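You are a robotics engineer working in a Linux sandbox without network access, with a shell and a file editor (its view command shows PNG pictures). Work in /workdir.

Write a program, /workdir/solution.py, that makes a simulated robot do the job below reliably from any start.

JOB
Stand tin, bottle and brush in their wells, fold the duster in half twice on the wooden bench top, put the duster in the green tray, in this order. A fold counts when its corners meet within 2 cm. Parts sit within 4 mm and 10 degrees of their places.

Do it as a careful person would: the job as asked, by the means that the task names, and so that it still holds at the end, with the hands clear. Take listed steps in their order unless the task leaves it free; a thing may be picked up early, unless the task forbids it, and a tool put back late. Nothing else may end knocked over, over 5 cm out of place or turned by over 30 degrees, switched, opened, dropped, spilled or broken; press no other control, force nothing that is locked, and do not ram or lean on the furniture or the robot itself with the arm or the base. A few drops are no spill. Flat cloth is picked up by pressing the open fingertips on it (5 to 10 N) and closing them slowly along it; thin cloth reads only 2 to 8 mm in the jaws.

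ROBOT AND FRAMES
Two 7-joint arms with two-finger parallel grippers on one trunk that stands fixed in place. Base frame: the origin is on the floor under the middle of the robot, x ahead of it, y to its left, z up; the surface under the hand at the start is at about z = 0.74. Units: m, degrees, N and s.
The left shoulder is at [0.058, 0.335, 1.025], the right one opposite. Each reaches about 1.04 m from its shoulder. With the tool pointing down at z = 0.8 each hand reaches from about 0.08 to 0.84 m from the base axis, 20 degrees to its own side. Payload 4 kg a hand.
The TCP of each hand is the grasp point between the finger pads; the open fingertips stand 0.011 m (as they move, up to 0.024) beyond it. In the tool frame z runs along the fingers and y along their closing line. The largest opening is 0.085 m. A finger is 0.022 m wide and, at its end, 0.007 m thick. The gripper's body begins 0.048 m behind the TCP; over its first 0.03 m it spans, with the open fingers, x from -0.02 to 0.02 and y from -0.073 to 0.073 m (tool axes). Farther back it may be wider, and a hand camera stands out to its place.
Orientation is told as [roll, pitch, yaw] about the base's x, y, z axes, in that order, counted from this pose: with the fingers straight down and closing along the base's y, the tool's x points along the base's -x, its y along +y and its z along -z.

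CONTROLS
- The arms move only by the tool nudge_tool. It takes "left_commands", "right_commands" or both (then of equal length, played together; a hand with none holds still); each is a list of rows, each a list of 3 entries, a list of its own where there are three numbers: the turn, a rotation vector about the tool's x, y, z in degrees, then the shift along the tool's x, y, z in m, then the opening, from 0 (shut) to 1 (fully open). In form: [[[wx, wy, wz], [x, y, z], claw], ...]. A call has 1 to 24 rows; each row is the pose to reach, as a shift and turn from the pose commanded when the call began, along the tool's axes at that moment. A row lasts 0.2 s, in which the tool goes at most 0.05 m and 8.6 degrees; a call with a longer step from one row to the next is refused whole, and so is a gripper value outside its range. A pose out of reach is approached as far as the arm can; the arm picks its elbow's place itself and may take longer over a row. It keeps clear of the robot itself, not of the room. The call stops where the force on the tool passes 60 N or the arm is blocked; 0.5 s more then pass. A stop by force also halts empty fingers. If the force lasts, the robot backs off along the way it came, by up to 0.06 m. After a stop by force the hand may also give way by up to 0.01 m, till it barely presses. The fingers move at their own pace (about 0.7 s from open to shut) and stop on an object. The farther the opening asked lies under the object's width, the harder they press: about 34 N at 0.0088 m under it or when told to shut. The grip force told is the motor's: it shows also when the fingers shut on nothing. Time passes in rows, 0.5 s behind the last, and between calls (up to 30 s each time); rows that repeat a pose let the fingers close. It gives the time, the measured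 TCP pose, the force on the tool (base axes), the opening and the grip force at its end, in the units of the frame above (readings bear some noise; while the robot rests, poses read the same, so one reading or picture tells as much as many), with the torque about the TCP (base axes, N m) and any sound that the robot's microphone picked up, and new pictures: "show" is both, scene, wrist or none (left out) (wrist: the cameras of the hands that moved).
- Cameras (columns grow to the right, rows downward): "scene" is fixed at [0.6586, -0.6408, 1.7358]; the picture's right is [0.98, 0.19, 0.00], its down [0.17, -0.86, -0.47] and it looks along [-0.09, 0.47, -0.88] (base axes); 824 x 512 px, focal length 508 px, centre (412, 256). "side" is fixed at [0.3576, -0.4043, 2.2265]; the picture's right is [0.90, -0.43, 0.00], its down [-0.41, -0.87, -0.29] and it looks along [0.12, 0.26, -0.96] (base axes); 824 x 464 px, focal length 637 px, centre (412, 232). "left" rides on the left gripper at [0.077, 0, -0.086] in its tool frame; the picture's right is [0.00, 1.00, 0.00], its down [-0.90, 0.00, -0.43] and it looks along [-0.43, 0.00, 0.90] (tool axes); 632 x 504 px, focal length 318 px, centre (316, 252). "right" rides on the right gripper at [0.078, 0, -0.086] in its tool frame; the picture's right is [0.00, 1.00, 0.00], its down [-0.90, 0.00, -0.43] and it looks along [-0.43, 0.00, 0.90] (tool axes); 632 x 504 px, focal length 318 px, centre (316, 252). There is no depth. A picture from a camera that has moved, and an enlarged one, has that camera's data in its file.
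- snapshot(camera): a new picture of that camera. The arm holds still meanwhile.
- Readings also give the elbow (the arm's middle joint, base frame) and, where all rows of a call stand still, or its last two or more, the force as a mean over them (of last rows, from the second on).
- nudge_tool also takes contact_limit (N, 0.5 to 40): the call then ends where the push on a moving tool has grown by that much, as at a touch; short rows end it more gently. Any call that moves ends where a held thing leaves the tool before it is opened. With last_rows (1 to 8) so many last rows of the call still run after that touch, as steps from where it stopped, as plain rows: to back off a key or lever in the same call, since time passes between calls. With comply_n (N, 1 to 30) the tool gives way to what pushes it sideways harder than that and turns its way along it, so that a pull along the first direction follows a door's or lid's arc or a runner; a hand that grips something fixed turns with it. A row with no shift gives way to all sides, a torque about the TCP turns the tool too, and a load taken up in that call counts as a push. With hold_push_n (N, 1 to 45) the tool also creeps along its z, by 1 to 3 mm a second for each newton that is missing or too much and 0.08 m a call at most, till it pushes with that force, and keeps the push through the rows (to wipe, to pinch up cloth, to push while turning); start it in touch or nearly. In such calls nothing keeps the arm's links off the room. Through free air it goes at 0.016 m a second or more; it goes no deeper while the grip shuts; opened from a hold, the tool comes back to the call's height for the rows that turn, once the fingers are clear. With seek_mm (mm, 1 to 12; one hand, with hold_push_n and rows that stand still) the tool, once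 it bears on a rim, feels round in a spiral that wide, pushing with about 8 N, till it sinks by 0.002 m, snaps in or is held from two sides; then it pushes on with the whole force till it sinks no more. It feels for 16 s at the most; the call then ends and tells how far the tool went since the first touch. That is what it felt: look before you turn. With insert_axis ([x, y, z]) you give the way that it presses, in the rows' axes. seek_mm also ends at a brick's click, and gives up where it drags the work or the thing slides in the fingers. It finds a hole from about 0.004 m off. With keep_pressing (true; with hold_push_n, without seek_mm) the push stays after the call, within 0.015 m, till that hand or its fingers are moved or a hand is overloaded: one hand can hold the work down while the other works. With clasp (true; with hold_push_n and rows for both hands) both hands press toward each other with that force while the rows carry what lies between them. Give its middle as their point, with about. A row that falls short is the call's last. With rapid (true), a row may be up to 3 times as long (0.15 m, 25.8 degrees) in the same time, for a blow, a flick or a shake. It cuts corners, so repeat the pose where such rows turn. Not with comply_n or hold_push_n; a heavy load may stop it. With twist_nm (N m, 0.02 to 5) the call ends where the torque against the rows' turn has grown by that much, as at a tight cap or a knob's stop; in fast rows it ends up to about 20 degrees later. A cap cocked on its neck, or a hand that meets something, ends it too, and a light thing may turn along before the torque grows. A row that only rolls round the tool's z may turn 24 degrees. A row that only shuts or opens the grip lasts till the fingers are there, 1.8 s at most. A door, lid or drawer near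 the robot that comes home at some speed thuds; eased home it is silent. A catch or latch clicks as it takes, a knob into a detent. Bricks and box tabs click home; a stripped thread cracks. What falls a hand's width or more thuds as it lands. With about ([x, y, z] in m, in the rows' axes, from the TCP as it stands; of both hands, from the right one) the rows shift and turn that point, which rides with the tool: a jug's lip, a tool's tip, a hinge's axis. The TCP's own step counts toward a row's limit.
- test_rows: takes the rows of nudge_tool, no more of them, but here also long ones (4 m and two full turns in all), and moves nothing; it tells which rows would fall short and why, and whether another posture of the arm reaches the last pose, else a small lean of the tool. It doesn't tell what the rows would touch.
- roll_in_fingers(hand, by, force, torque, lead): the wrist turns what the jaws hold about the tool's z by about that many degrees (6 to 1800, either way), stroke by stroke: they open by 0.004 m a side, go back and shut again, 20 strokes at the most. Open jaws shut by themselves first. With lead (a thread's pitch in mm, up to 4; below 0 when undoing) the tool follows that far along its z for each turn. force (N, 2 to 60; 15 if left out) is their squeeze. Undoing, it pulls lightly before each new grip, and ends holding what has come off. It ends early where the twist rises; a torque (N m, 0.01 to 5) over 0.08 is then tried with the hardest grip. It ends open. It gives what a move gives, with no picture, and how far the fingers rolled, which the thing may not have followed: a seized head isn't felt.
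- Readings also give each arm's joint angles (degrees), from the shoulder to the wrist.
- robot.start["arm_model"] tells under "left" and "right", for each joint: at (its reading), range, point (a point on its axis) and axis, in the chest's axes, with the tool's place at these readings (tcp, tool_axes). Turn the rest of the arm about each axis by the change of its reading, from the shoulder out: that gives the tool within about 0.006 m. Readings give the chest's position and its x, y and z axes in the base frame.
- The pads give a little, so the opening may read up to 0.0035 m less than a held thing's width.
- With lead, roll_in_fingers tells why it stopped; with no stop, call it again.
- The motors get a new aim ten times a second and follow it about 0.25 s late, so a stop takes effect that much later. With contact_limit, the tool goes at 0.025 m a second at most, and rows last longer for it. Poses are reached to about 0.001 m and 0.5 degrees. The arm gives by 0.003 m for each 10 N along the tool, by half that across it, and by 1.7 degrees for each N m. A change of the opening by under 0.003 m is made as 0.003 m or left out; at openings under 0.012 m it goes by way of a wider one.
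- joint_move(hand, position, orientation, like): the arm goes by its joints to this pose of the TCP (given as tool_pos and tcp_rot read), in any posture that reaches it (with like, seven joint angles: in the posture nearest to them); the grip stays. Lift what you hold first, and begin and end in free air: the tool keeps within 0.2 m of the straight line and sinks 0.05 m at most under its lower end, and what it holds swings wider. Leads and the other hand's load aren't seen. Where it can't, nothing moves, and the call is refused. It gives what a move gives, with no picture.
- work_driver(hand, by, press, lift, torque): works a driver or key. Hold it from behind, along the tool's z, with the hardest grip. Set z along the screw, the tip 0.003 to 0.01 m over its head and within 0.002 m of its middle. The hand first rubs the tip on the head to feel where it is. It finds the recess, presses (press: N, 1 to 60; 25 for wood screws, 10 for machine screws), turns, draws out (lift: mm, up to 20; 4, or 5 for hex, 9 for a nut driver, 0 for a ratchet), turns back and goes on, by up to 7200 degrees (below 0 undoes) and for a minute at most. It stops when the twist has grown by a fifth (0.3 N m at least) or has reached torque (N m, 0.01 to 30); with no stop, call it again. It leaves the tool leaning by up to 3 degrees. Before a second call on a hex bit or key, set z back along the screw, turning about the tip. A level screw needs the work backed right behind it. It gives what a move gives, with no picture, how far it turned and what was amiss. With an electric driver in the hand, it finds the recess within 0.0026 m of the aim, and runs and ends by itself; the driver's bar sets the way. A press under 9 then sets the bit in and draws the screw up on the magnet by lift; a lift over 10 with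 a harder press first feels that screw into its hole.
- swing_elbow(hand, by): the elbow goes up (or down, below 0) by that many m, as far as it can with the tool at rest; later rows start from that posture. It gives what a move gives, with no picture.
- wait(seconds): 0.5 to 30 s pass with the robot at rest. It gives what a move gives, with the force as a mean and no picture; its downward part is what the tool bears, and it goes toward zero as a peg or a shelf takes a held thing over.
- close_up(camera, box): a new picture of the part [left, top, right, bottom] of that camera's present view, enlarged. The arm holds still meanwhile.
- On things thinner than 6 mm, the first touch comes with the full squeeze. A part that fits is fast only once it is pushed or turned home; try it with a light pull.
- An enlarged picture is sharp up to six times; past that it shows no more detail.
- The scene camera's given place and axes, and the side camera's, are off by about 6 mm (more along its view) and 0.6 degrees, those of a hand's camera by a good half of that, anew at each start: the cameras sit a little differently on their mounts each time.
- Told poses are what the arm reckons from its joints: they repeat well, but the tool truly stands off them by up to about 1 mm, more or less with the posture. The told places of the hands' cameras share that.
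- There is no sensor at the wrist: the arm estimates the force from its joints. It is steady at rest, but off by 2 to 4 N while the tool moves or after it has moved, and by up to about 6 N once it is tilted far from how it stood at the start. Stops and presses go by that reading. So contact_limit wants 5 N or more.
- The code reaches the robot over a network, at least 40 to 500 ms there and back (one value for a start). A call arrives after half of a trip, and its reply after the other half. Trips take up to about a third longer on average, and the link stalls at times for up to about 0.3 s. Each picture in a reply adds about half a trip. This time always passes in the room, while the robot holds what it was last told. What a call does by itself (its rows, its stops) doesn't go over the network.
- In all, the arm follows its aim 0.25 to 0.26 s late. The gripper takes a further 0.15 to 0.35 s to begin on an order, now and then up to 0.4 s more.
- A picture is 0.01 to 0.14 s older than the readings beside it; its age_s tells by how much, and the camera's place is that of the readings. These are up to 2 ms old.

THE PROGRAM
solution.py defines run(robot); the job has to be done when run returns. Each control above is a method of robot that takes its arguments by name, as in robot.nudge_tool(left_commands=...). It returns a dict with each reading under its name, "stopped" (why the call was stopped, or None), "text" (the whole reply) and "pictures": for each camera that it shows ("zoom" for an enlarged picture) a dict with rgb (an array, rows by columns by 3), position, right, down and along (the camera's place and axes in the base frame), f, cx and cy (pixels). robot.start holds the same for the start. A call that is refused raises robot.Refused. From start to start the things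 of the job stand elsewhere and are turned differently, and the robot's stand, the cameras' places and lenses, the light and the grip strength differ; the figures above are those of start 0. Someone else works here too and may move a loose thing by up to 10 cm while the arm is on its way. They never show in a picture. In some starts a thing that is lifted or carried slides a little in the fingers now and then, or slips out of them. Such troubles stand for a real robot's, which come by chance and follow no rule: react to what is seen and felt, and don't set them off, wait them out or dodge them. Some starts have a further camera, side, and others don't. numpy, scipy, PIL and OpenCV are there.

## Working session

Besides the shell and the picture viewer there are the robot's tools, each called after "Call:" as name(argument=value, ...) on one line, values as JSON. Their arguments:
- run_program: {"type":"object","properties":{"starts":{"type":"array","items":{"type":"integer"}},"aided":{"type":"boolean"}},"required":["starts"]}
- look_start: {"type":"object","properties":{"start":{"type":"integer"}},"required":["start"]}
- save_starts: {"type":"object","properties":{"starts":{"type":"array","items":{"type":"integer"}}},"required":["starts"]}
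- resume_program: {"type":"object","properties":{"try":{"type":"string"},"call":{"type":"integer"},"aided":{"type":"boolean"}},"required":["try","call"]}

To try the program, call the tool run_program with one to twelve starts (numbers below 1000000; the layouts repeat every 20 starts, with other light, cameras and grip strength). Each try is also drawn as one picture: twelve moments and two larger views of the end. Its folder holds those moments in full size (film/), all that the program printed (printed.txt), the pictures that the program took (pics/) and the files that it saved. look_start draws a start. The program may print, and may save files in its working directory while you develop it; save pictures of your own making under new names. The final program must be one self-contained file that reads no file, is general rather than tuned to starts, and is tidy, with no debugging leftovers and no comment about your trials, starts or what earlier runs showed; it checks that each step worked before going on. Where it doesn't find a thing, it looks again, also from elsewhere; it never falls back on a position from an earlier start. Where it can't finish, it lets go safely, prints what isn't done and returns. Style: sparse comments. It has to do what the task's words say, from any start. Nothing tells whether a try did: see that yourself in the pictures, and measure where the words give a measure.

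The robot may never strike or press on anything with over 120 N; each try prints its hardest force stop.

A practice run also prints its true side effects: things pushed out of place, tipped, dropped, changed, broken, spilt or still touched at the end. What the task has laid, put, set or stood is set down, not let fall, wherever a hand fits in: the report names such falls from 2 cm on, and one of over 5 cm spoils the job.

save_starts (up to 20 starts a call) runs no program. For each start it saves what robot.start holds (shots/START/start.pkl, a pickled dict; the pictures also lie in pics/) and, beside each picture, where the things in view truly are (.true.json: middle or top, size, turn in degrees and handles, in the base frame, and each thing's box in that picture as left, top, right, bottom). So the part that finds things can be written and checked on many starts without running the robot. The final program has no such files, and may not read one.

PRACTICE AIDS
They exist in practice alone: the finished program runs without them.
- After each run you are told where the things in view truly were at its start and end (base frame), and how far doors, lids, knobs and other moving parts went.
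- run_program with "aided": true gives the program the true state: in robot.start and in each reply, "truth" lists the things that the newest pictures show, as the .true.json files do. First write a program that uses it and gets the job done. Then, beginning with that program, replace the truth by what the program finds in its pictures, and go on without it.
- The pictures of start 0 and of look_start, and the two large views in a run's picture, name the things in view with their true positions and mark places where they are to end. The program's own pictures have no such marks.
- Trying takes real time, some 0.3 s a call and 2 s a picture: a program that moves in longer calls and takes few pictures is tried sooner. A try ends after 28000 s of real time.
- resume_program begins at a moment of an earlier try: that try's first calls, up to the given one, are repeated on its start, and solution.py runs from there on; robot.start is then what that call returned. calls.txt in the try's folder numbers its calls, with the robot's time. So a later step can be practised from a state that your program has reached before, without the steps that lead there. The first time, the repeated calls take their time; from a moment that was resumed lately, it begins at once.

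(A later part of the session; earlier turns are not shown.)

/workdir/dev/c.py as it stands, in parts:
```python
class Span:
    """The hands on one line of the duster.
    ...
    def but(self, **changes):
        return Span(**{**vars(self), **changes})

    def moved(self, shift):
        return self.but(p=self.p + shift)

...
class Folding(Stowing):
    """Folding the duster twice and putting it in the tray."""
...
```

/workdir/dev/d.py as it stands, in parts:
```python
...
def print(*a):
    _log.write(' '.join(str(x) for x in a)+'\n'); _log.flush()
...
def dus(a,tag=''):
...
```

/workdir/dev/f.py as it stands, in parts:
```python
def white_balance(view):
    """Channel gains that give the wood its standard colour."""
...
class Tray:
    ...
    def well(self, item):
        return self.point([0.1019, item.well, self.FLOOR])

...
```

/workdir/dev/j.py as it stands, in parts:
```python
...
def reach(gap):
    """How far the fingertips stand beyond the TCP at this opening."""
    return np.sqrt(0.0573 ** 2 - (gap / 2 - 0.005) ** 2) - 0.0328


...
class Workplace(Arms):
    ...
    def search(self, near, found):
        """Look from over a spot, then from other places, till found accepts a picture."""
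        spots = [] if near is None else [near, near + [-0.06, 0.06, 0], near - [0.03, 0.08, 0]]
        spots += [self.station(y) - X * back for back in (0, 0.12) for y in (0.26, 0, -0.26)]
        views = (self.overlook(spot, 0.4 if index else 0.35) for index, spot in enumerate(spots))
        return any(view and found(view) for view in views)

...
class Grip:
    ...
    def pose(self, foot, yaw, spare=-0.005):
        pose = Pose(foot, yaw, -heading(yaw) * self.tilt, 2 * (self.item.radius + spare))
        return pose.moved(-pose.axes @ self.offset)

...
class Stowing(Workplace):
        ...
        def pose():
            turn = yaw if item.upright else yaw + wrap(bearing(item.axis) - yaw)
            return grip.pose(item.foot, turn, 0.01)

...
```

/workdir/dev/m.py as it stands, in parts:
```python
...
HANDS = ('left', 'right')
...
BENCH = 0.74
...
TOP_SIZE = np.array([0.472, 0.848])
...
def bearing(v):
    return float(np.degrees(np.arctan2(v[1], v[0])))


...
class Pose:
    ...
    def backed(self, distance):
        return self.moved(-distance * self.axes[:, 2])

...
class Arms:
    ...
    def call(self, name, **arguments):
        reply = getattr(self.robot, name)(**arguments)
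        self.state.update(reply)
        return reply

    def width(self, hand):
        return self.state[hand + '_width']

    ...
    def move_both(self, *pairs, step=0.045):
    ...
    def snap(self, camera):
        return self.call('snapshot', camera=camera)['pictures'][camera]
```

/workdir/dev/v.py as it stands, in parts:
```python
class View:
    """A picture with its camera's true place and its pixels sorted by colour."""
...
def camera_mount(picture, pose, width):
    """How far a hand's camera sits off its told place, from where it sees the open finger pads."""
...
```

```bash
cd /workdir && cat mont.py | head -20; ls runs/031_start39/pics | grep png | tr '\n' ' '; for s in 39 59 119; do ls runs/031_start$s/pics/*_right.png | tr '\n' ' '; echo; done
```

```text
import sys,cv2,numpy as np,glob,os
def mont(files,out,cols=3,w=520):
    ims=[]
    for f in files:
        im=cv2.imread(f) if isinstance(f,str) else f
        h=int(w*0.8); s=min(w/im.shape[1],h/im.shape[0])
        im=cv2.resize(im,None,fx=s,fy=s,interpolation=cv2.INTER_AREA)
        c=np.zeros((h,w,3),np.uint8); c[:im.shape[0],:im.shape[1]]=im[:h,:w]
        if isinstance(f,str): cv2.putText(c,os.path.basename(f)[:-4],(4,16),0,0.5,(0,0,255),1)
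        ims.append(c)
    while len(ims)%cols: ims.append(ims[0]*0)
    cv2.imwrite(out,np.vstack([np.hstack(ims[i:i+cols]) for i in range(0,len(ims),cols)]))
if __name__=='__main__':
    mont(sys.argv[3:],'/workdir/v/m.png',int(sys.argv[1]),int(sys.argv[2]))
000_left.png 000_right.png 000_scene.png 000_side.png 003_left.png 004_right.png 007_left.png 025_left.png 030_right.png 036_right.png 038_right.png 041_zoom.png 053_left.png 054_zoom.png 069_right.png 070_zoom.png 082_right.png 083_zoom.png runs/031_start39/pics/000_right.png runs/031_start39/pics/004_right.png runs/031_start39/pics/030_right.png runs/031_start39/pics/036_right.png runs/031_start39/pics/038_right.png runs/031_start39/pics/069_right.png runs/031_start39/pics/082_right.png 
runs/031_start59/pics/000_right.png runs/031_start59/pics/004_right.png runs/031_start59/pics/030_right.png runs/031_start59/pics/036_right.png runs/031_start59/pics/038_right.png runs/031_start59/pics/068_right.png runs/031_start59/pics/081_right.png 
runs/031_start119/pics/000_right.png runs/031_start119/pics/004_right.png runs/031_start119/pics/025_right.png runs/031_start119/pics/030_right.png runs/031_start119/pics/036_right.png runs/031_start119/pics/038_right.png runs/031_start119/pics/068_right.png runs/031_start119/pics/081_right.png 
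```

```bash
cd /workdir && python3 mont.py 3 560 runs/031_start39/pics/041_zoom.png runs/031_start59/pics/041_zoom.png runs/031_start119/pics/041_zoom.png runs/031_start19/pics/054_zoom.png runs/031_start79/pics/054_zoom.png runs/031_start119/pics/054_zoom.png; ls runs/031_start{19,59,79,119}/pics/*zoom.png
```

```text
runs/031_start119/pics/041_zoom.png
runs/031_start119/pics/054_zoom.png
runs/031_start119/pics/069_zoom.png
runs/031_start119/pics/082_zoom.png
runs/031_start19/pics/041_zoom.png
runs/031_start19/pics/054_zoom.png
runs/031_start19/pics/069_zoom.png
runs/031_start19/pics/083_zoom.png
runs/031_start59/pics/040_zoom.png
runs/031_start59/pics/054_zoom.png
runs/031_start59/pics/069_zoom.png
runs/031_start59/pics/082_zoom.png
runs/031_start79/pics/041_zoom.png
runs/031_start79/pics/054_zoom.png
runs/031_start79/pics/069_zoom.png
runs/031_start79/pics/082_zoom.png[ WARN:0@0.028] global loadsave.cpp:275 findDecoder imread_('runs/031_start59/pics/041_zoom.png'): can't open/read file: check file path/integrity
Traceback (most recent call last):
  File "/workdir/mont.py", line 14, in <module>
    mont(sys.argv[3:],'/workdir/v/m.png',int(sys.argv[1]),int(sys.argv[2]))
    ~~~~^^^^^^^^^^^^^^^^^^^^^^^^^^^^^^^^^^^^^^^^^^^^^^^^^^^^^^^^^^^^^^^^^^^
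  File "/workdir/mont.py", line 6, in mont
    h=int(w*0.8); s=min(w/im.shape[1],h/im.shape[0])
                          ^^^^^^^^
AttributeError: 'NoneType' object has no attribute 'shape'
```

```bash
cd /workdir && python3 mont.py 3 600 runs/031_start39/pics/041_zoom.png runs/031_start59/pics/040_zoom.png runs/031_start119/pics/041_zoom.png runs/031_start19/pics/054_zoom.png runs/031_start79/pics/054_zoom.png runs/031_start119/pics/054_zoom.png
```

```text
(no output)
```

View /workdir/v/m.png

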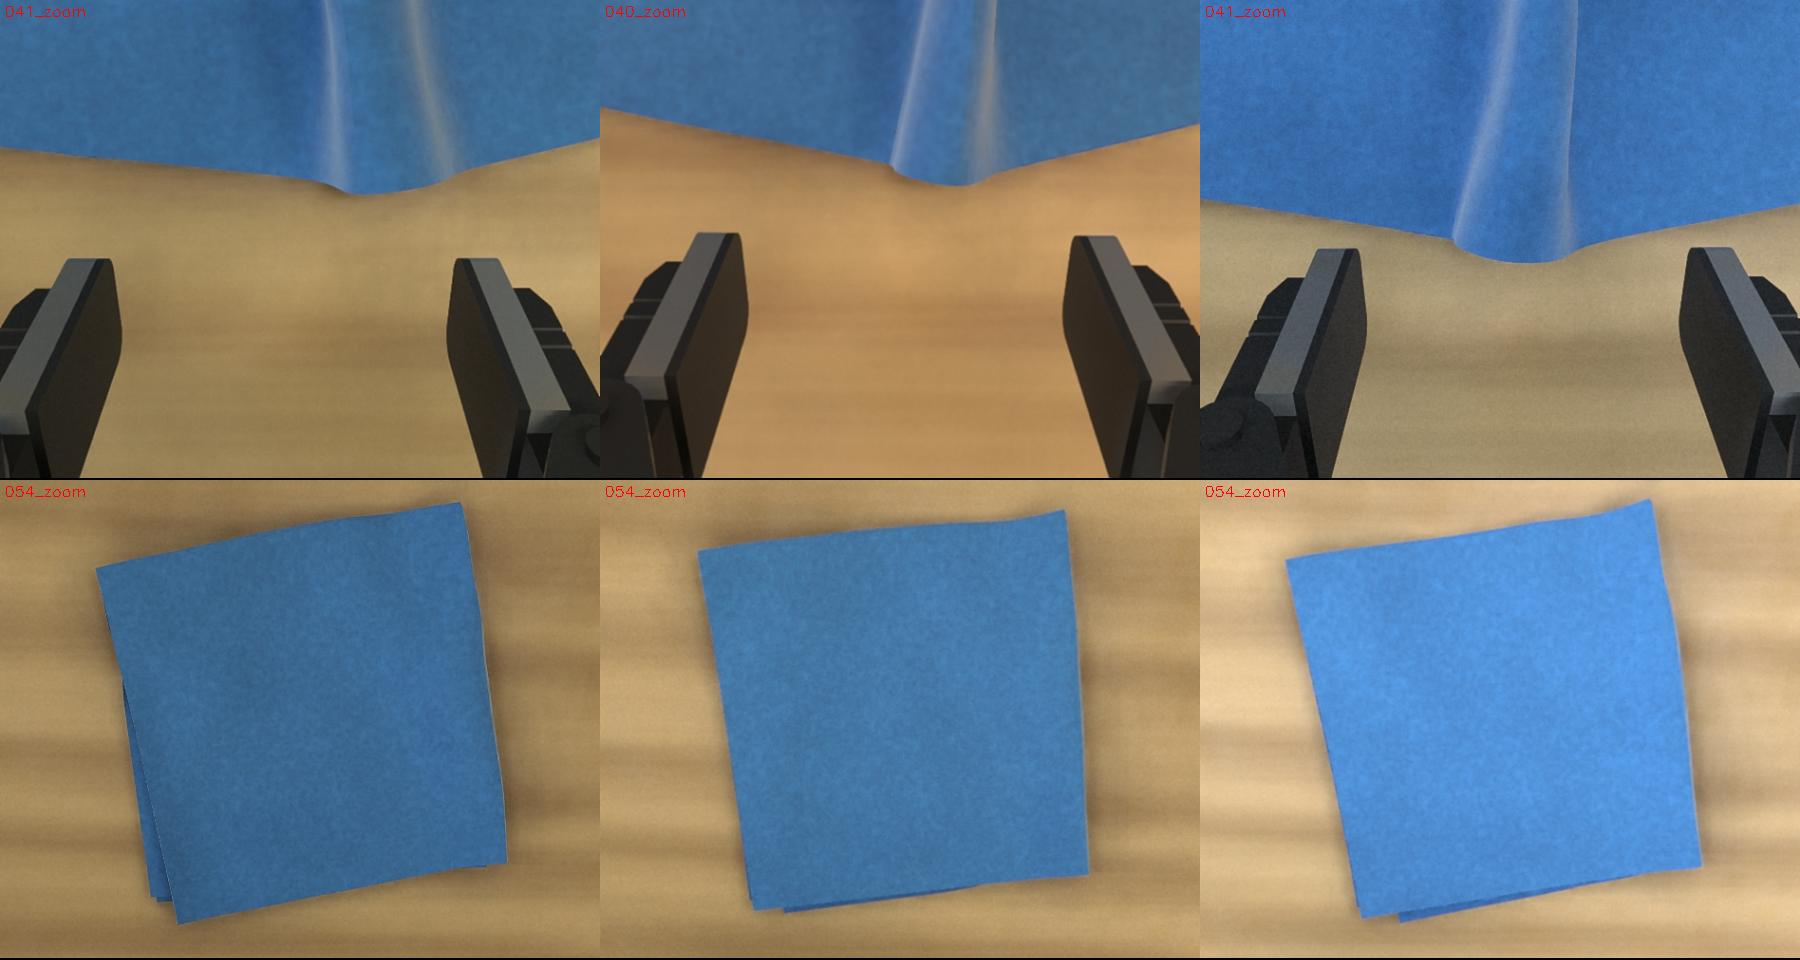

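```bash
cd /workdir && cat dev/e2.py dev/e3.py dev/e4.py dev/e5.py | cut -c1-190 | head -130
```

```text
def run(robot):
    b = Bot(robot)
    d = next(t for t in robot.start['truth'] if t['name']=='duster')
    C = np.array(d['own_corners'])
    c = C[1]; u = (C[2]-C[1])/np.linalg.norm(C[2]-C[1]); v = (C[0]-C[1])/np.linalg.norm(C[0]-C[1])
    p = c+0.03*u+0.035*v
    R = ori(0)
    b.go('right', ([p[0],p[1],0.80], R, 0.5)); b.show('right'); b.snap('right')
    b.go('right', ([p[0],p[1],0.74], R, 0.5), step=0.005, contact_limit=6); b.show('right')
    b.snap('right')
    r=b.go('right', *[(None,None,g) for g in np.linspace(0.5,0.5,5)], hold_push_n=7); b.show('right'); print(r['text'][-300:])
    r=b.go('right', *[(None,None,g) for g in list(np.linspace(0.5,0,12))+[0,0]], hold_push_n=7); b.show('right'); print(r['text'][-300:])
    b.snap('right')
    q,_=b.pose('right')
    b.go('right', (q+[0,0.005,0.04],), step=0.01); b.show('right'); b.snap('right')
    c=b.snap('scene'); uu,vv=proj(c,q); b.zoom('scene',[uu-80,vv-50,uu+80,vv+50])
    b.go('right', (q+[0,0.05,0.12],), step=0.02); b.show('right'); b.snap('right'); print(b.thing('duster'))
    b.zoom('scene',[uu-120,vv-100,uu+120,vv+50]); b.snap('left')
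    b.save()
def run(robot):
    import time
    b = Bot(robot); k = variant()//20
    w, out, tilt = [(0.035,0.008,0),(0.035,0.008,45),(0.04,-0.008,0),(0.04,-0.008,45)][k%4]
    C = np.array(b.thing('duster')['own_corners']); C[:,2]=0.74
    Z=np.array([0,0,1.])
    src={'left':C[3],'right':C[2]}; dst={'left':C[0],'right':C[1]}
    side=unit(C[3]-C[2]); d=unit(C[0]+C[1]-C[2]-C[3])
    ins={'left':-side*0.02,'right':side*0.02}
    yaw=np.degrees(np.arctan2(-d[1],-d[0]))
    R={'left':ori(yaw+90),'right':ori(yaw-90)}
    H=('left','right')
    P={h:src[h]+ins[h]+d*(out+w/2) for h in H}
    b.play({h:b.path(h,[(P[h]+Z*0.14,R[h],w/0.085),(P[h]+Z*0.03,)]) for h in H})
    for h in H: b.show(h)
    b.play({h:b.path(h,[(P[h]+Z*0.025,None,None,4)]) for h in H}, hold_push_n=7)
    for h in H: b.show(h)
    b.snap('right')
    def closing(h):
        p,r=b.pose(h); n=10
        return [(p+d*w/2*min(1,i/n),r,w/0.085*max(0,1-i/n)) for i in range(1,n+4)]
    b.play({h:closing(h) for h in H}, hold_push_n=7)
    for h in H: b.show(h)
    b.snap('right'); print(b.thing('duster'))
    s=out+w
    E={h:dst[h]+ins[h]-d*s for h in H}
    ax=np.cross(Z,d)
    def arc(h,ts):
        p0=A[h]; pts=[]
        for t in ts:
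            p=p0+(E[h]+Z*0.032-p0)*(1-np.cos(np.pi*t))/2+Z*0.085*np.sin(np.pi*t)
            pts.append((p,turn(ax,tilt*t)@R[h],0))
        return pts
    A={h:b.pose(h)[0] for h in H}
    b.play({h:arc(h,np.linspace(0,1,25)[1:]) for h in H})
    for h in H: b.show(h)
    b.snap('right'); b.snap('left'); print(b.thing('duster')); scene_zoom(b,(C[0]+C[1])/2,0.22)
    b.play({h:b.path(h,[(None,None,0.3)]) for h in H})
    b.snap('right'); print(b.thing('duster'))
    b.play({h:b.path(h,[(b.pose(h)[0]+Z*0.03+d*0.04,),(b.pose(h)[0]+Z*0.16+d*0.04,R[h],1)],step=0.02) for h in H})
    b.snap('right'); b.snap('left'); print(b.thing('duster')); scene_zoom(b,(C[0]+C[1])/2,0.22)
def run(robot):
    b = Bot(robot); k = variant()//20
    # phi, a, b, w, pitch0, pitch1
    V=[(0,0.020,0.015,0.030,0,0),(0,0.014,0.012,0.025,0,0),(90,0.004,0.036,0.03,0,0),(45,0.022,0.022,0.04,0,0),(90,0.008,0.022,0.032,0,0),(45,0.015,0.015,0.032,0,0)]
    phi,a,bb,w,t0,t1 = V[k%len(V)]
    C = np.array(b.thing('duster')['own_corners']); C[:,2]=0.74
    src={'left':C[3],'right':C[2]}; dst={'left':C[0],'right':C[1]}
    side=unit(C[3]-C[2]); d=unit(C[0]+C[1]-C[2]-C[3]); side=unit(side-d*(side@d))
    inn={'left':-side,'right':side}
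    yaw=np.degrees(np.arctan2(-d[1],-d[0]))
    R={'left':ori(yaw+90-phi),'right':ori(yaw-90+phi)}
    H=('left','right')
    cd={h:d*np.cos(np.radians(phi))+inn[h]*np.sin(np.radians(phi)) for h in H}
    P={h:src[h]+inn[h]*bb+d*a-cd[h]*w/2 for h in H}
    b.play({h:b.path(h,[(P[h]+Z*0.14,R[h],w/0.085),(P[h]+Z*0.03,)]) for h in H})
    b.play({h:b.path(h,[(P[h]+Z*0.025,None,None,4)]) for h in H}, hold_push_n=7)
    for h in H: b.show(h)
    def closing(h):
        p,r=b.pose(h); n=10
        return [(p+cd[h]*w/2*min(1,i/n),r,w/0.085*max(0,1-i/n)) for i in range(1,n+4)]
    b.play({h:closing(h) for h in H}, hold_push_n=7)
    for h in H: b.show(h)
    b.snap('right'); dus(b,'pinched')
    E={h:dst[h]+inn[h]*bb-d*a for h in H}
    ax=np.cross(Z,d)
    def arc(h,ts):
        p0=A[h]; pts=[]
        for t in ts:
            p=p0+(E[h]+Z*0.034-p0)*(1-np.cos(np.pi*t))/2+Z*0.085*np.sin(np.pi*t)
            pts.append((p,R[h],0))
        return pts
    A={h:b.pose(h)[0] for h in H}
    b.play({h:arc(h,np.linspace(0,1,25)[1:]) for h in H})
    for h in H: b.show(h)
    b.snap('right'); dus(b,'over')
    b.play({h:b.path(h,[(None,None,0.3)]) for h in H})
    b.snap('right'); dus(b,'opened')
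    b.play({h:b.path(h,[(b.pose(h)[0]+Z*0.01+d*0.04,),(b.pose(h)[0]+Z*0.06,ori(yaw),1)],step=0.02) for h in H})
    b.snap('right'); b.snap('left'); dus(b,'end')
L=0.315
def run(robot):
    b = Bot(robot); k = variant()//20
    V=[(0.045,0.04),(0.036,0.045),(0.021,0.032),(0.055,0.04),(0.028,0.045),(0.015,0.03)]
    s,w = V[k%len(V)]
    C = np.array(b.thing('duster')['own_corners']); C[:,2]=0.74
    src={'left':C[3],'right':C[2]}; dst={'left':C[0],'right':C[1]}
    side=unit(C[0]-C[1]); d=np.cross(Z,side)
    inn={'left':-side,'right':side}
    yaw=np.degrees(np.arctan2(-d[1],-d[0]))
    sg={'left':1,'right':-1}
    H=('left','right')
    R={h:ori(yaw+sg[h]*45) for h in H}
    cd={h:unit(d+inn[h]) for h in H}
    P={h:src[h]+cd[h]*(s-w/2) for h in H}
    b.play({h:b.path(h,[(P[h]+Z*0.14,R[h],w/0.085),(P[h]+Z*0.03,)]) for h in H})
    b.play({h:b.path(h,[(P[h]+Z*0.025,None,None,4)]) for h in H}, hold_push_n=7)
    def closing(h):
        p,r=b.pose(h); n=10
        return [(p+cd[h]*w/2*min(1,i/n),r,w/0.085*max(0,1-i/n)) for i in range(1,n+4)]
    b.play({h:closing(h) for h in H}, hold_push_n=7)
    for h in H: b.show(h)
    dus(b,'pinched')
    b.zoom('right',[216,200,416,360]); b.zoom('left',[216,200,416,360])
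    E={h:dst[h]+unit(inn[h]-d)*s for h in H}
    def arc(h,ts):
        p0=A[h]; pts=[]
        for t in ts:
            u=(1-np.cos(np.pi*t))/2
            p=p0+(E[h]+Z*0.034-p0)*u+Z*0.085*np.sin(np.pi*t)
            pts.append((p,ori(yaw+sg[h]*(45+90*u)),0))
```

```bash
cd /workdir && grep -n '"""' dev/x.py dev/c_old.py dev/c_tent0.py | cut -c1-200; cat dev/e6.py dev/e7.py dev/e8.py dev/e9.py| cut -c1-170 | head -100
```

```text
dev/c_old.py:4:    """The hand leaning along its closing line, with the inner edge of its lower fingertip at tip."""
dev/c_old.py:11:    """A drag that lays a hanging fold flat: its spine comes to lie at spot and the rest trails inward."""
dev/c_old.py:23:    """Folding the duster twice and putting it in the tray."""
dev/c_old.py:37:        """Press the open fingertips on the cloth and close them along it."""
dev/c_old.py:51:        """Where the once folded duster is to lie: clear of the tray, of the bench's edges and in easy reach."""
dev/c_old.py:59:        """Pinch the middles of two opposite edges, lift the duster by that line and lay it down doubled."""
dev/c_old.py:86:        """The best way to lay the hanging duster on the bare top; skew is its middle's place along the tool's x."""
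dev/c_old.py:122:        """Raise a ridge across the strip's middle, lift the strip by it and lay it down doubled."""
dev/c_old.py:154:        """Slide one finger under the spine of the folded duster, grip it and lift it; gives its middle's offset."""
dev/c_tent0.py:4:    """Both hands on one line of the duster.
dev/c_tent0.py:8:    """
dev/c_tent0.py:29:    """Folding the duster twice and putting it in the tray."""
dev/c_tent0.py:43:        """Bring the empty hands together over the top."""
dev/c_tent0.py:52:        """Press the open fingertips on the cloth and close them along it."""
dev/c_tent0.py:65:        """Where the once folded duster is to lie: clear of the tray, of the bench's edges and in easy reach."""
dev/c_tent0.py:73:        """Lower the hanging duster and draw it flat; span is where its fold ends, ahead the way it is drawn."""
dev/c_tent0.py:82:        """Pinch the middles of two opposite edges, lift the duster by that line and lay it down doubled."""
L=0.315
def run(robot):
    b = Bot(robot); k = variant()//20
    w,ins,drag = [(0.04,0.02,0.03),(0.06,0.02,0.03),(0.05,0.03,0.015)][k%3]
    C = np.array(b.thing('duster')['own_corners']); C[:,2]=0.74
    mid={'left':(C[3]+C[0])/2,'right':(C[2]+C[1])/2}
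    side=unit(mid['left']-mid['right']); d=np.cross(Z,side)
    inn={'left':-side,'right':side}
    yaw=np.degrees(np.arctan2(-d[1],-d[0]))
    sg={'left':1,'right':-1}
    R={h:ori(yaw+sg[h]*90) for h in H}
    P={h:mid[h]+inn[h]*ins for h in H}
    pinch(b,P,R,w)
    dus(b,'pinched'); b.snap('right')
    c=(mid['left']+mid['right'])/2
    Q={h:c-inn[h]*(L/2-ins) for h in H}
    hang=L/2-w/2+0.024
    b.play({h:b.path(h,[(Q[h]+Z*(hang+0.015),)],step=0.02) for h in H})
    b.play({h:b.path(h,[(Q[h]+Z*(hang+0.015)+d*0.06,)],step=0.015) for h in H})
    b.snap('right'); dus(b,'hang'); scene_zoom(b,c+Z*0.05,0.25)
    run_=hang-0.034+0.015
    b.play({h:b.path(h,[(Q[h]+Z*0.036+d*(0.06-run_-0.015),),(Q[h]+Z*0.036+d*(0.06-run_-0.015-drag),)],step=0.015) for h in H})
    b.snap('right'); dus(b,'laid')
    b.play({h:b.path(h,[(None,None,0.5)]) for h in H})
    dus(b,'opened')
    b.play({h:b.path(h,[(b.pose(h)[0]+Z*0.05-d*0.02,),(c-inn[h]*0.14+Z*0.14,ori(yaw),1)],step=0.03) for h in H})
    b.snap('right'); b.snap('left'); dus(b,'end'); print(b.thing('duster')['corners'])
L=0.315
def run(robot):
    b = Bot(robot); b.snap('scene')
    w=0.044
    C = np.array(b.thing('duster')['corners']); C[:,2]=0.74
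    c=C.mean(0)
    side=unit(C[0]+C[3]-C[1]-C[2]); d=np.cross(Z,side)
    yaw=np.degrees(np.arctan2(-d[1],-d[0]))
    h='right'
    b.go('left',([0.45,0.3,0.9],ori(-20,-20)))
    P=c+d*0.005
    pinch(b,{h:P},{h:ori(yaw)},w)
    dus(b,'pinched'); b.snap('right'); b.snap('left')
    hang=L/2-w/2+0.024
    b.go(h,(P+Z*(hang+0.025),),step=0.02)
    b.go(h,(P+Z*(hang+0.025)+side*0.08,),step=0.015)
    b.snap('right'); dus(b,'hang'); scene_zoom(b,c+Z*0.05,0.25); b.snap('left')
    b.go(h,(P+Z*(hang-0.03)+side*0.0,),(P+Z*0.04-side*0.10,),(P+Z*0.04-side*0.12,),step=0.015)
    b.snap('right'); dus(b,'laid'); print(widths(b))
    b.go(h,(None,None,0.5))
    dus(b,'opened')
    b.go(h,(b.pose(h)[0]+Z*0.05-side*0.02,),(c-side*0.04+Z*0.14,ori(yaw),1),step=0.03)
    b.snap('right'); dus(b,'end'); print(b.thing('duster')['corners']);scene_zoom(b,c,0.2)
def run(robot):
    b = Bot(robot)
    h='right'
    b.go('left',([0.40,0.40,0.95],ori(0,-20)))
    C = np.array(b.thing('duster')['corners']); C[:,2]=0.74
    side=unit(C[0]+C[3]-C[1]-C[2]); d=np.cross(Z,side)   # d toward robot
    def test(tag,inner,c,w,**kw):
        wd=epinch(b,h,inner,c,w,**kw); p,_=b.pose(h); dus(b,'  ')
        b.go(h,(p+Z*0.02,),step=0.012); print(tag,'width',wd,b.last[h+'_width'])
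        b.zoom('right',[166,150,466,390])
        b.go(h,(p+Z*0.003,),step=0.012)
        b.go(h,(None,None,w/0.085+.1,3),(p+Z*0.07,))
    test('open edge soft',C[1]+side*0.09-d*0.014,side,0.044,keep=0)
    test('open edge hard',C[1]+side*0.27-d*0.014,side,0.044,keep=0,push=25)
    test('short end s34',C[1]-d*0.11+side*0.034,side,0.044)
    test('middle hard',C[1]-d*0.10+side*0.22,side,0.044,keep=0,push=25)
    b.go(h,(C.mean(0)+Z*0.2,ori(5),1)); b.snap('right')
L=0.315
def run(robot):
    b = Bot(robot)
    h='right'
    b.go('left',([0.40,0.33,0.90],ori(-25,-30)))
    C = np.array(b.thing('duster')['corners']); C[:,2]=0.74
    side=unit(C[0]+C[3]-C[1]-C[2]); d=np.cross(Z,side)   # d toward robot
    w=0.044
    wd=epinch(b,h,(C[2]+C[3])/2+d*0.012+side*w/2,side,w,keep=0,push=10); p,_=b.pose(h); dus(b,f'seed {wd}')
    b.go(h,(p+Z*0.05+d*0.01,),step=0.012); dus(b,'lifted'); b.snap('right')
    b.go(h,(p+Z*0.008+d*0.01,),step=0.012)
    b.go(h,(None,None,0.4,3),(p+Z*0.07,)); dus(b,'released'); b.snap('right')
    C = np.array(b.thing('duster')['corners']); C[:,2]=0.74
    c=C.mean(0)
    w=0.05
    wd=epinch(b,h,c+d*0.005+side*w/2,side,w,keep=0,push=10); p,_=b.pose(h); dus(b,f'pinch {wd}')
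    P=p.copy(); P[2]=0.74
    hang=L/2-w/2+0.024
    b.go(h,(P+Z*(hang+0.04),),step=0.02)
    b.go(h,(P+Z*(hang+0.04)+side*0.12,),step=0.015)
    b.snap('right'); dus(b,'hang'); b.snap('left')
    b.go(h,(P+Z*(hang-0.02)+side*0.04,),(P+Z*0.04-side*0.08,),(P+Z*0.04-side*0.11,),step=0.015)
    b.snap('right'); dus(b,'laid'); print(widths(b))
    b.go(h,(None,None,0.5))
    b.go(h,(b.pose(h)[0]+Z*0.05-side*0.02,),(c-side*0.04+Z*0.14-d*0.03,ori(5),1),step=0.03)
    b.snap('right'); dus(b,'end'); print(b.thing('duster')['corners'])
```

```bash
cd /workdir && cat mkres.py dev/res.py rr.sh | cut -c1-260; cut -c1-110 runs/031_start119/calls.txt | sed -n 12,45p; python3 -c "import mujoco" 
```

```text
import pickle,glob,sys,numpy as np
out={}
for run in sys.argv[1:]:
    L=[pickle.load(open(f,'rb')) for f in sorted(glob.glob(f'runs/{run}/look*.pkl'))]
    c=lambda x: np.round(x,5).tolist()
    out[int(run.split('start')[1])]=dict(mount={l['hand']:c(l['mount']) for l in L},gains={l['hand']:c(l['gains']) for l in L},low=c(L[-1]['low']),high=c(L[-1]['high']),tray=c(L[-1]['tray']))
open('dev/res.py','w').write(f'''
RES={out!r}
def resumed(robot):
    a=Folding(robot); r=RES[int(re.search(r'start(\\d+)', os.getcwd()).group(1))]
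    a.mount={{h:np.array(v) for h,v in r['mount'].items()}}; a.gains={{h:np.array(v) for h,v in r['gains'].items()}}
    a.low,a.high,a.tray=np.array(r['low']),np.array(r['high']),Tray(*r['tray'])
    for it in a.items: it.foot=a.tray.well(it); a.seated.append(it)
    return a
def runno(): return int(re.search(r'(\\d+)_start', os.getcwd()).group(1))
''')

RES={166: {'mount': {'left': [0.00044, 0.00233, 0.00087, -0.00091, -0.19846, 0.01276], 'right': [-0.00012, -0.00694, 0.00749, -0.44089, -0.21904, -0.15295]}, 'gains': {'left': [1.36604, 1.27001, 1.17478], 'right': [1.16186, 1.03814, 0.91004]}, 'low': [0.322, -
def resumed(robot):
    a=Folding(robot); r=RES[int(re.search(r'start(\d+)', os.getcwd()).group(1))]
    a.mount={h:np.array(v) for h,v in r['mount'].items()}; a.gains={h:np.array(v) for h,v in r['gains'].items()}
    a.low,a.high,a.tray=np.array(r['low']),np.array(r['high']),Tray(*r['tray'])
    for it in a.items: it.foot=a.tray.well(it); a.seated.append(it)
    return a
def runno(): return int(re.search(r'(\d+)_start', os.getcwd()).group(1))
#!/bin/bash
# rr.sh FIRST LAST npics width : logs and zoom pictures of resumed runs
cd /workdir; date; F=""
for n in $(seq -f %03g $1 $2); do for d in runs/${n}_start*; do echo == $d; grep -v -e '^  ' -e '^$' -e Traceback $d/log.txt | cut -c1-260; F="$F $(ls $d/pics/*.png | grep -e zoom -e mark | tail -${3:-4})"; done; done
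python3 mont.py ${5:-${3:-4}} ${4:-380} $F
12 29.8 s nudge_tool
13 32.1 s nudge_tool
14 36.1 s nudge_tool
15 38.2 s nudge_tool
16 40.1 s nudge_tool
17 44.6 s nudge_tool
18 44.7 s snapshot
19 46.9 s nudge_tool
20 50.7 s nudge_tool
21 52.1 s nudge_tool
22 52.2 s snapshot
23 53.6 s nudge_tool
24 61.5 s nudge_tool
25 62.7 s nudge_tool
26 64.3 s nudge_tool
27 64.5 s snapshot
28 65.4 s nudge_tool
29 65.6 s snapshot
30 67.1 s nudge_tool
31 67.3 s close_up
32 68.6 s nudge_tool
33 81.2 s nudge_tool
34 83.1 s nudge_tool
35 85.3 s nudge_tool
36 89.2 s nudge_tool
37 91.0 s nudge_tool
38 92.8 s nudge_tool
39 97.2 s nudge_tool
40 97.4 s snapshot
41 97.7 s close_up
42 111.2 s joint_move
43 115.4 s nudge_tool
44 116.8 s nudge_tool
45 118.5 s nudge_tool
```

```bash
cd /workdir && cat > dev/res.py <<'E'

def resumed(robot, calibrate=False):
    a=Folding(robot); a.low,a.high=np.array([0.562,-0.025])-TOP_SIZE/2,np.array([0.562,-0.025])+TOP_SIZE/2
    n=int(re.search(r'start(\d+)', os.getcwd()).group(1))
    a.tray=Tray(0.517,-0.289,8) if n%20==19 else Tray(0.578,-0.259,-11)
    for it in a.items: it.foot=a.tray.well(it); a.seated.append(it)
    for h in HANDS:
        a.mount[h]=np.zeros(6); a.gains[h]=1.0
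        if calibrate:
            pic=a.snap(h); a.mount[h]=camera_mount(pic,a.pose(h),a.width(h)); a.gains[h]=white_balance(View(pic,a.mount[h]))
    return a
def runno(): return int(re.search(r'(\d+)_start', os.getcwd()).group(1))
def held_span(a):
    L,R=(a.pose(h).backed(-reach(0)).p for h in HANDS)
    return Span((L+R)/2,bearing(L-R),np.linalg.norm(L-R)/2,(180,-180),(0,25))
E
cat > dev/x1.py <<'E'
def run(robot):
    a=resumed(robot); k=runno()-32
    try:
        span=held_span(a); end=span.but(p=[0.48,-0.01,BENCH+0.011],turn=0,tilt=(15,35))
        T=[((0.3,0.163,0),(0.27,0.125,0),(0.18,0.11,0.2),(0.042,0.01,1),(0.028,0,1),(0,0,1)),
           ((0.24,0.163,-0.7),(0.2,0.115,-0.7),(0.14,0.08,-0.3),(0.042,0.01,1),(0.028,0,1),(0,0,1)),
           ((0.24,0.163,1),(0.2,0.115,1),(0.042,0.01,1),(0.028,0,1),(0,0,1)),
           ((0.3,0.163,0),(0.042,0.01,1),(0.028,0,1),(0,0,1)),
           ((0.3,0.163,0),(0.042,0.01,1),(0.028,0,1),(0,0,1))][k%5]
        step=[0.02,0.02,0.02,0.049,0.008][k%5]
        way=[end.but(tilt=end.tilt*s).moved(end.ahead*f+Z*h) for f,h,s in T]
        print(k)
        a.move_both(way[0],step=0.025); a.call('wait',seconds=1.5); a.snap('scene'); a.dus('hang')
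        for i,w in enumerate(way[1:]):
            if step==0.02 and i<len(way)-4: a.move_both(w,step=step); a.dus('up'); last=i+2
        a.move_both(*way[last if step==0.02 else 1:],step=step); a.dus('up')
    except Exception: print(traceback.format_exc())
E
./mk.sh dev/m.py dev/v.py dev/f.py dev/j.py dev/c.py dev/d.py dev/res.py dev/x1.py; cut -c1-110 runs/031_start99/calls.txt | sed -n 31,36p; cat > rl.sh <<'E'
#!/bin/bash
cd /workdir; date
for n in $(seq -f %03g $1 $2); do for d in runs/${n}_start*; do echo == $d; grep -v -e '^  ' -e '^$' -e Traceback $d/log.txt | cut -c1-260; done; done
E
chmod +x rl.sh
```

```text
31 75.1 s close_up
32 76.6 s nudge_tool
33 79.3 s nudge_tool
34 81.5 s nudge_tool
35 83.9 s nudge_tool
36 88.3 s nudge_tool
```

Call:
resume_program(try="031_start119", call=34, aided=true)

```text
start 119: the program ran to its end; ended at 95 s after 6 calls; force stops 0; side effects: duster is still touched; picture: runs/032_start119/film.png
truly, at the start (base frame, m): green tray middle [0.517, -0.289, 0.752], turned 8.0 degrees; polish tin middle [0.737, 0.274, 0.758], turned -163.0 degrees; oil bottle middle [0.587, 0.302, 0.789], turned 70.0 degrees; track brush middle [0.746, 0.182, 0.783], turned 177.0 degrees; duster middle [0.524, 0.049, 0.742], its own corners [[0.355, 0.195, 0.741], [0.376, -0.117, 0.741], [0.694, -0.093, 0.742], [0.669, 0.204, 0.741]], 98% lying open; wooden bench top top [0.562, -0.025, 0.74], turned 90.0 degrees; green tray top [0.478, -0.295, 0.744], turned 8.0 degrees; guide block middle [0.545, 0.455, 0.751], turned -90.0 degrees; guide block middle [0.615, 0.455, 0.751], turned -90.0 degrees; sash stile middle [0.615, 0.53, 0.8], turned -180.0 degrees; sash roller middle [0.52, 0.54, 0.758], turned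 -90.0 degrees
truly, at the end (base frame, m): green tray middle [0.517, -0.289, 0.752], turned 8.0 degrees; polish tin middle [0.737, 0.274, 0.758], turned -163.0 degrees; oil bottle middle [0.587, 0.302, 0.789], turned 70.0 degrees; track brush middle [0.746, 0.182, 0.783], turned 177.0 degrees; duster middle [0.475, 0.057, 0.745], its own corners [[0.401, 0.138, 0.746], [0.399, 0.125, 0.741], [0.406, 0.138, 0.743], [0.409, 0.139, 0.745]], 24% lying open; wooden bench top top [0.562, -0.025, 0.74], turned 90.0 degrees; green tray top [0.478, -0.295, 0.744], turned 8.0 degrees
truly, parts that move: brown card box inner wall turns from 90 (shut) to 0 (open) degrees: -0 at the start, -0 to -0 on the way, -0 at the end; brown card box left front ear turns from 90 (shut) to 0 (open) degrees: -0 at the start, -0 to -0 on the way, -0 at the end
```

```bash
cd /workdir && ./rl.sh 32 32
```

```text
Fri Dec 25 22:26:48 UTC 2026
== runs/032_start119
0
88s hang w4.0/4.5 top189 MAX 22 0-3(-5 1 4) 1-2(-11 -11 10) 3-2(4 3 1)
90s up w4.0/4.5 top151 MAX 32 0-3(-6 2 1) 1-2(-12 -25 0) 3-2(4 3 0)
91s up w4.0/4.5 top135 MAX 21 0-3(-7 2 0) 1-2(-8 -15 0) 3-2(4 2 1)
95s up w4.0/4.5 top25 MAX 18 0-3(-9 -1 1) 1-2(-7 -13 -2) 3-2(4 1 2)
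```

```bash
cd /workdir && cat > dev/x1.py <<'E'
def run(robot):
    a=resumed(robot)
    try:
        span=held_span(a); end=span.but(p=[0.48,-0.01,BENCH+0.011],turn=0,tilt=(15,35))
        E=((0.042,0.01,1),(0.028,0,1),(0,0,1))
        T={'old':(((0.21,0.163,0),(0.17,0.118,0.3))+E,0.02),
           'back':(((0.24,0.163,-0.7),(0.2,0.115,-0.7),(0.14,0.08,-0.3))+E,0.02),
           'fwd':(((0.24,0.163,1),(0.2,0.115,1))+E,0.02),
           'fast':(((0.3,0.163,0),)+E,0.049),
           'slow':(((0.3,0.163,0),)+E,0.01),
           'tip90':(((0.3,0.163,0),(0.27,0.125,0),(0.2,0.09,0.2))+E,0.02),
           'low':(((0.3,0.163,0),(0.27,0.125,0),(0.22,0.07,0.5),(0.1,0.06,1))+E,0.02),
           'old2':(((0.21,0.163,0),(0.17,0.118,0.3))+E,0.02)}
        a.snap('scene')
        for name,(t,step) in T.items():
            way=[end.but(tilt=end.tilt*s).moved(end.ahead*f+Z*h) for f,h,s in t]
            a.move_both(way[0],step=0.025); a.call('wait',seconds=1.0)
            if name in('old','old2','back'): a.dus('hang')
            a.move_both(*way[1:],step=step); a.dus('up '+name)
            a.move_both(end.but(tilt=0).moved(end.ahead*0.14+Z*0.17),step=0.025)
    except Exception: print(traceback.format_exc())
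E
./mk.sh dev/m.py dev/v.py dev/f.py dev/j.py dev/c.py dev/d.py dev/res.py dev/x1.py
```

```text
(no output)
```

Call:
resume_program(try="031_start119", call=34, aided=true)

```text
start 119: the program ran to its end; ended at 181 s after 34 calls; force stops 0; side effects: duster is still touched; picture: runs/033_start119/film.png
truly, at the start (base frame, m): green tray middle [0.517, -0.289, 0.752], turned 8.0 degrees; polish tin middle [0.737, 0.274, 0.758], turned -163.0 degrees; oil bottle middle [0.587, 0.302, 0.789], turned 70.0 degrees; track brush middle [0.746, 0.182, 0.783], turned 177.0 degrees; duster middle [0.524, 0.049, 0.742], its own corners [[0.355, 0.195, 0.741], [0.376, -0.117, 0.741], [0.694, -0.093, 0.742], [0.669, 0.204, 0.741]], 98% lying open; wooden bench top top [0.562, -0.025, 0.74], turned 90.0 degrees; green tray top [0.478, -0.295, 0.744], turned 8.0 degrees; guide block middle [0.545, 0.455, 0.751], turned -90.0 degrees; guide block middle [0.615, 0.455, 0.751], turned -90.0 degrees; sash stile middle [0.615, 0.53, 0.8], turned -180.0 degrees; sash roller middle [0.52, 0.54, 0.758], turned -90.0 degrees
truly, at the end (base frame, m): green tray middle [0.517, -0.289, 0.752], turned 8.0 degrees; polish tin middle [0.737, 0.274, 0.758], turned -163.0 degrees; oil bottle middle [0.587, 0.302, 0.789], turned 70.0 degrees; track brush middle [0.746, 0.182, 0.783], turned 177.0 degrees; duster middle [0.48, 0.126, 0.846], its own corners [[0.411, 0.14, 0.768], [0.405, 0.124, 0.773], [0.42, 0.126, 0.754], [0.426, 0.132, 0.755]], 6% lying open; wooden bench top top [0.562, -0.025, 0.74], turned 90.0 degrees; green tray top [0.478, -0.295, 0.744], turned 8.0 degrees; guide block middle [0.545, 0.455, 0.751], turned -90.0 degrees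; guide block middle [0.615, 0.455, 0.751], turned -90.0 degrees; sash stile middle [0.615, 0.53, 0.8], turned -180.0 degrees
```

Call:
resume_program(try="031_start99", call=34, aided=true)

```text
start 99: the program ran to its end; ended at 179 s after 34 calls; force stops 0; side effects: duster is still touched; picture: runs/034_start99/film.png
truly, at the start (base frame, m): green tray middle [0.517, -0.289, 0.752], turned 8.0 degrees; polish tin middle [0.737, 0.274, 0.758], turned -163.0 degrees; oil bottle middle [0.587, 0.302, 0.789], turned 70.0 degrees; track brush middle [0.746, 0.182, 0.783], turned 177.0 degrees; duster middle [0.524, 0.049, 0.742], its own corners [[0.355, 0.195, 0.741], [0.376, -0.117, 0.741], [0.694, -0.093, 0.742], [0.669, 0.204, 0.741]], 98% lying open; wooden bench top top [0.562, -0.025, 0.74], turned 90.0 degrees; green tray top [0.478, -0.295, 0.744], turned 8.0 degrees; guide block middle [0.545, 0.455, 0.751], turned -90.0 degrees; guide block middle [0.615, 0.455, 0.751], turned -90.0 degrees; sash stile middle [0.615, 0.53, 0.8], turned -180.0 degrees; sash roller middle [0.52, 0.54, 0.758], turned -90.0 degrees; rivet carton middle [0.56, -0.51, 0.748], turned 0.0 degrees; roller carton middle [0.425, -0.51, 0.75], turned 0.0 degrees
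truly, at the end (base frame, m): green tray middle [0.517, -0.289, 0.752], turned 8.0 degrees; polish tin middle [0.737, 0.274, 0.758], turned -163.0 degrees; oil bottle middle [0.587, 0.302, 0.789], turned 70.0 degrees; track brush middle [0.746, 0.182, 0.783], turned 177.0 degrees; duster middle [0.48, 0.128, 0.851], its own corners [[0.421, 0.132, 0.775], [0.401, 0.119, 0.783], [0.41, 0.123, 0.764], [0.418, 0.132, 0.764]], 7% lying open; wooden bench top top [0.562, -0.025, 0.74], turned 90.0 degrees; green tray top [0.478, -0.295, 0.744], turned 8.0 degrees; guide block middle [0.545, 0.455, 0.751], turned -90.0 degrees; guide block middle [0.615, 0.455, 0.751], turned -90.0 degrees; sash stile middle [0.615, 0.53, 0.8], turned -180.0 degrees
truly, parts that move: brown card box right front ear turns from 90 (shut) to 0 (open) degrees: -0 at the start, -0 to -0 on the way, -0 at the end; brown card box inner wall turns from 90 (shut) to 0 (open) degrees: -0 at the start, -0 to -0 on the way, -0 at the end; brown card box wall top turns from 90 (shut) to 0 (open) degrees: -0 at the start, -0 to -0 on the way, -0 at the end; brown card box front wall turns from 90 (shut) to 0 (open) degrees: -0 at the start, -0 to -0 on the way, -0 at the end; brown card box right side turns from 90 (shut) to 0 (open) degrees: 0 at the start, 0 to 0 on the way, 0 at the end; brown card box left front ear turns from 90 (shut) to 0 (open) degrees: -0 at the start, -0 to -0 on the way, -0 at the end
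```

```bash
cd /workdir && ./rl.sh 33 34
```

```text
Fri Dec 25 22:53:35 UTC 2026
== runs/033_start119
87s hang w4.0/4.5 top188 MAX 22 0-3(-6 2 4) 1-2(-10 -11 10) 3-2(5 3 1)
91s up old w4.5/4.5 top25 MAX 20 0-3(-6 -1 1) 1-2(-7 -16 0) 3-2(3 1 3)
OFF 96s right 7 2 [414.4 239.7 933.9] -180 [ 25.  -24.5   0. ] [71.5, 75.1, 4.9, 3.8, 28.6, 112.1, -61.4] right hand out of reach, approached as far as the arm can: row 5 (row 5: joint 4 at its end (1 is at the shoulder); short by 0.007 m and 1.0 degrees)
98s hang w4.0/4.0 top188 MAX 17 0-3(-4 1 3) 1-2(-6 -5 11) 3-2(6 2 1)
103s up back w4.0/4.0 top25 MAX 20 0-3(-7 -2 1) 1-2(-6 -15 -1) 3-2(6 1 3)
113s up fwd w4.0/3.5 top24 MAX 16 0-3(-7 -2 1) 1-2(-2 -12 -1) 3-2(6 1 3)
123s up fast w4.0/3.5 top25 MAX 19 0-3(-7 -3 1) 1-2(-5 -15 -1) 3-2(5 1 3)
140s up slow w4.0/3.2 top25 MAX 20 0-3(-8 -4 1) 1-2(-6 -15 -1) 3-2(6 1 3)
152s up tip90 w4.0/3.2 top26 MAX 20 0-3(-7 -4 1) 1-2(-6 -15 -1) 3-2(5 1 3)
166s up low w4.0/3.2 top27 MAX 23 0-3(-10 -7 2) 1-2(-6 -18 0) 3-2(6 1 3)
173s hang w4.0/2.5 top188 MAX 30 0-3(-12 4 11) 1-2(-12 -7 18) 3-2(8 7 0)
177s up old2 w4.0/2.7 top25 MAX 27 0-3(-12 -10 3) 1-2(-9 -22 0) 3-2(5 1 2)
== runs/034_start99
86s hang w4.0/4.4 top197 MAX 23 0-3(-1 4 7) 1-2(-10 -7 19) 3-2(3 0 5)
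90s up old w4.0/4.4 top33 MAX 35 0-3(-6 -3 0) 1-2(-7 -34 0) 3-2(5 -1 2)
97s hang w3.6/4.0 top195 MAX 32 0-3(1 0 6) 1-2(-8 -15 25) 3-2(5 6 5)
103s up back w4.0/4.0 top33 MAX 31 0-3(-5 -3 2) 1-2(-6 -30 -1) 3-2(6 -2 1)
113s up fwd w4.0/4.0 top32 MAX 29 0-3(-6 -5 2) 1-2(-7 -28 -1) 3-2(4 -3 2)
124s up fast w4.0/4.0 top31 MAX 27 0-3(-4 -7 2) 1-2(-8 -26 -1) 3-2(3 -2 2)
140s up slow w4.0/4.0 top30 MAX 31 0-3(-4 -9 1) 1-2(-9 -27 -1) 3-2(5 0 2)
152s up tip90 w4.0/4.0 top30 MAX 30 0-3(-4 -7 2) 1-2(-7 -26 -1) 3-2(7 0 2)
164s up low w4.0/4.0 top29 MAX 28 0-3(0 -8 2) 1-2(-7 -24 -1) 3-2(6 1 2)
171s hang w4.0/3.6 top192 MAX 28 0-3(2 -2 11) 1-2(-8 -7 20) 3-2(8 5 0)
175s up old2 w4.0/4.0 top28 MAX 29 0-3(0 -7 2) 1-2(-6 -25 -1) 3-2(6 1 2)
```

```bash
cd /workdir && for d in runs/026_* ; do echo "$d $(head -1 $d/log.txt | cut -c1-30) | $(grep -h 'seen.*len' $d/log.txt | head -1 | cut -c1-130)"; done; grep -n "shift\|skew" dev/c_tent0.py | head; for d in runs/025_* runs/02[789]_*; do echo "$d $(grep -h 'seen.*len' $d/log.txt | head -1 | sed 's/.*top/top/' | cut -c1-130)"; done; nproc
```

```text
runs/026_start112 {'shift': 0.0, 'skew': 0, 'in0 | 
runs/026_start12 {'shift': 0.0075, 'skew': 0, ' | 
runs/026_start32 {'shift': 0.0075, 'skew': 0, ' | 
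runs/026_start52 {'shift': 0.01, 'skew': 0, 'in | 
runs/026_start72 {'shift': 0.005, 'skew': 0, 'i | 
runs/026_start92 {'shift': 0.0075, 'skew': 0, ' | 
17:    def moved(self, shift):
18:        return self.but(p=self.p + shift)
85:        centre = at((left + right) / 2 - heading(turn - 90) * self.P['shift'], BENCH + 0.0075)
86:        span = Span(centre, turn + self.P['skew'], np.linalg.norm(left - right) / 2 - 0.02, (0, -180), gap=0.04)
runs/025_start140 
runs/025_start153 
runs/025_start170 
runs/025_start175 
runs/025_start176 
runs/025_start181 
runs/025_start182 
runs/025_start183 
runs/025_start184 
runs/025_start207 
runs/025_start208 
runs/025_start209 
runs/027_start119 top13 0-3(-9 3 1) 1-2(-3 1 1) len 319 317
runs/027_start19 top10 0-3(-7 3 1) 1-2(-4 2 1) len 319 318
runs/027_start39 top16 0-3(-41 -11 0) 1-2(-5 -13 1) len 319 318
runs/027_start59 top16 0-3(-42 -11 0) 1-2(-5 -14 1) len 319 317
runs/027_start79 top12 0-3(-9 1 1) 1-2(-5 1 1) len 318 318
runs/027_start99 top13 0-3(-8 3 1) 1-2(-3 2 1) len 318 317
runs/028_start119 top11 0-3(-8 4 1) 1-2(-4 2 1) len 319 317
runs/028_start19 top10 0-3(-9 2 1) 1-2(-4 2 1) len 318 318
runs/028_start39 top12 0-3(-9 3 1) 1-2(-4 2 1) len 319 318
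runs/028_start59 top13 0-3(-8 4 1) 1-2(-5 2 1) len 319 317
runs/028_start79 top13 0-3(-9 3 1) 1-2(-5 2 1) len 318 317
runs/028_start99 top10 0-3(-7 4 1) 1-2(-2 2 1) len 319 317
runs/029_start112 top12 0-3(-7 4 1) 1-2(-4 2 1) len 319 317
runs/029_start12 top14 0-3(-10 3 1) 1-2(-5 2 1) len 318 317
runs/029_start32 top12 0-3(-9 3 1) 1-2(-5 2 1) len 319 318
runs/029_start52 top13 0-3(-9 3 1) 1-2(-6 2 1) len 319 318
runs/029_start72 top12 0-3(-7 4 1) 1-2(-5 3 1) len 319 318
runs/029_start92 top12 0-3(-7 3 1) 1-2(-6 3 1) len 318 318
2
```

```bash
cd /workdir && for d in runs/026_* ; do echo "$d $(head -1 $d/log.txt | cut -c1-30) | $(grep -h 'seen' $d/log.txt | sed -n 2p | cut -c1-150)"; done;  for d in runs/025_*; do echo "$d $(grep -h 'seen' $d/log.txt | sed -n 2p | cut -c1-130)"; done; grep -h -m3 -e hang -e pinch runs/026_start{12,52,72,112}/log.txt | cut -c1-150
```

```text
runs/026_start112 {'shift': 0.0, 'skew': 0, 'in0 | 56s seen [158.9 320.1] 0.98 yaw-0 top13 0-3(-6 4 1) 1-2(-6 3 1)
runs/026_start12 {'shift': 0.0075, 'skew': 0, ' | 48s seen [161.7 326.6] 0.94 yaw3 top18 0-3(22 15 2) 1-2(-2 14 2)
runs/026_start32 {'shift': 0.0075, 'skew': 0, ' | 48s seen [168.2 332.7] 0.89 yaw0 top25 0-3(29 20 0) 1-2(-3 19 1)
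runs/026_start52 {'shift': 0.01, 'skew': 0, 'in | 51s seen [172.1 318.1] 0.98 yaw-0 top9 0-3(24 3 1) 1-2(30 0 2)
runs/026_start72 {'shift': 0.005, 'skew': 0, 'i | 46s seen [159.2 333. ] 0.94 yaw4 top18 0-3(30 21 1) 1-2(-4 19 1)
runs/026_start92 {'shift': 0.0075, 'skew': 0, ' | 53s seen [248.1 275.1] 0.70 yaw-40 top45 0-3(43 25 -10) 1-2(-253 -151 0)
runs/025_start140 133s seen [159.  321.3] 0.98 yaw0 top11 D 10 5 | 319 318 | 321 316
runs/025_start153 <run_path>.Trouble: the duster is nowhere to be seen
runs/025_start170 148s seen [160.2 319.6] 0.97 yaw-4 top7 D 7 5 | 319 318 | 322 315
runs/025_start175 162s seen [158.8 319.7] 0.98 yaw0 top10 D 9 4 | 318 318 | 321 315
runs/025_start176 157s seen [158.9 320.1] 0.97 yaw1 top5 D 9 2 | 319 318 | 320 317
runs/025_start181 131s seen [158.7 320.6] 0.98 yaw-0 top9 D 9 5 | 319 318 | 321 316
runs/025_start182 117s seen [158.2 320.8] 0.98 yaw-0 top12 D 9 5 | 318 318 | 321 315
runs/025_start183 
runs/025_start184 139s seen [158.3 322.6] 0.97 yaw-0 top13 D 10 8 | 318 318 | 321 315
runs/025_start207 137s seen [160.1 322. ] 0.97 yaw-0 top13 D 10 5 | 319 317 | 320 316
runs/025_start208 125s seen [159.6 320.3] 0.97 yaw-0 top7 D 8 4 | 319 318 | 321 316
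runs/025_start209 129s seen [159.3 320.5] 0.98 yaw0 top11 D 9 5 | 318 317 | 320 315
33s pinch w2.1/6.3
38s hang w2.1/2.4 top184 0-3(0 16 28) 1-2(-8 13 1)
67s pinch w3.6/5.7
36s pinch w5.2/2.3
40s hang w2.1/2.3 top185 0-3(-30 4 31) 1-2(-4 1 32)
73s pinch w7.5/3.6
31s pinch w2.1/2.3
35s hang w2.1/2.3 top184 0-3(0 21 31) 1-2(-10 17 0)
59s pinch w3.7/4.4
39s pinch w2.7/2.5
44s hang w2.7/2.5 top187 0-3(-14 6 -1) 1-2(-12 2 0)
80s pinch w6.7/3.5
```

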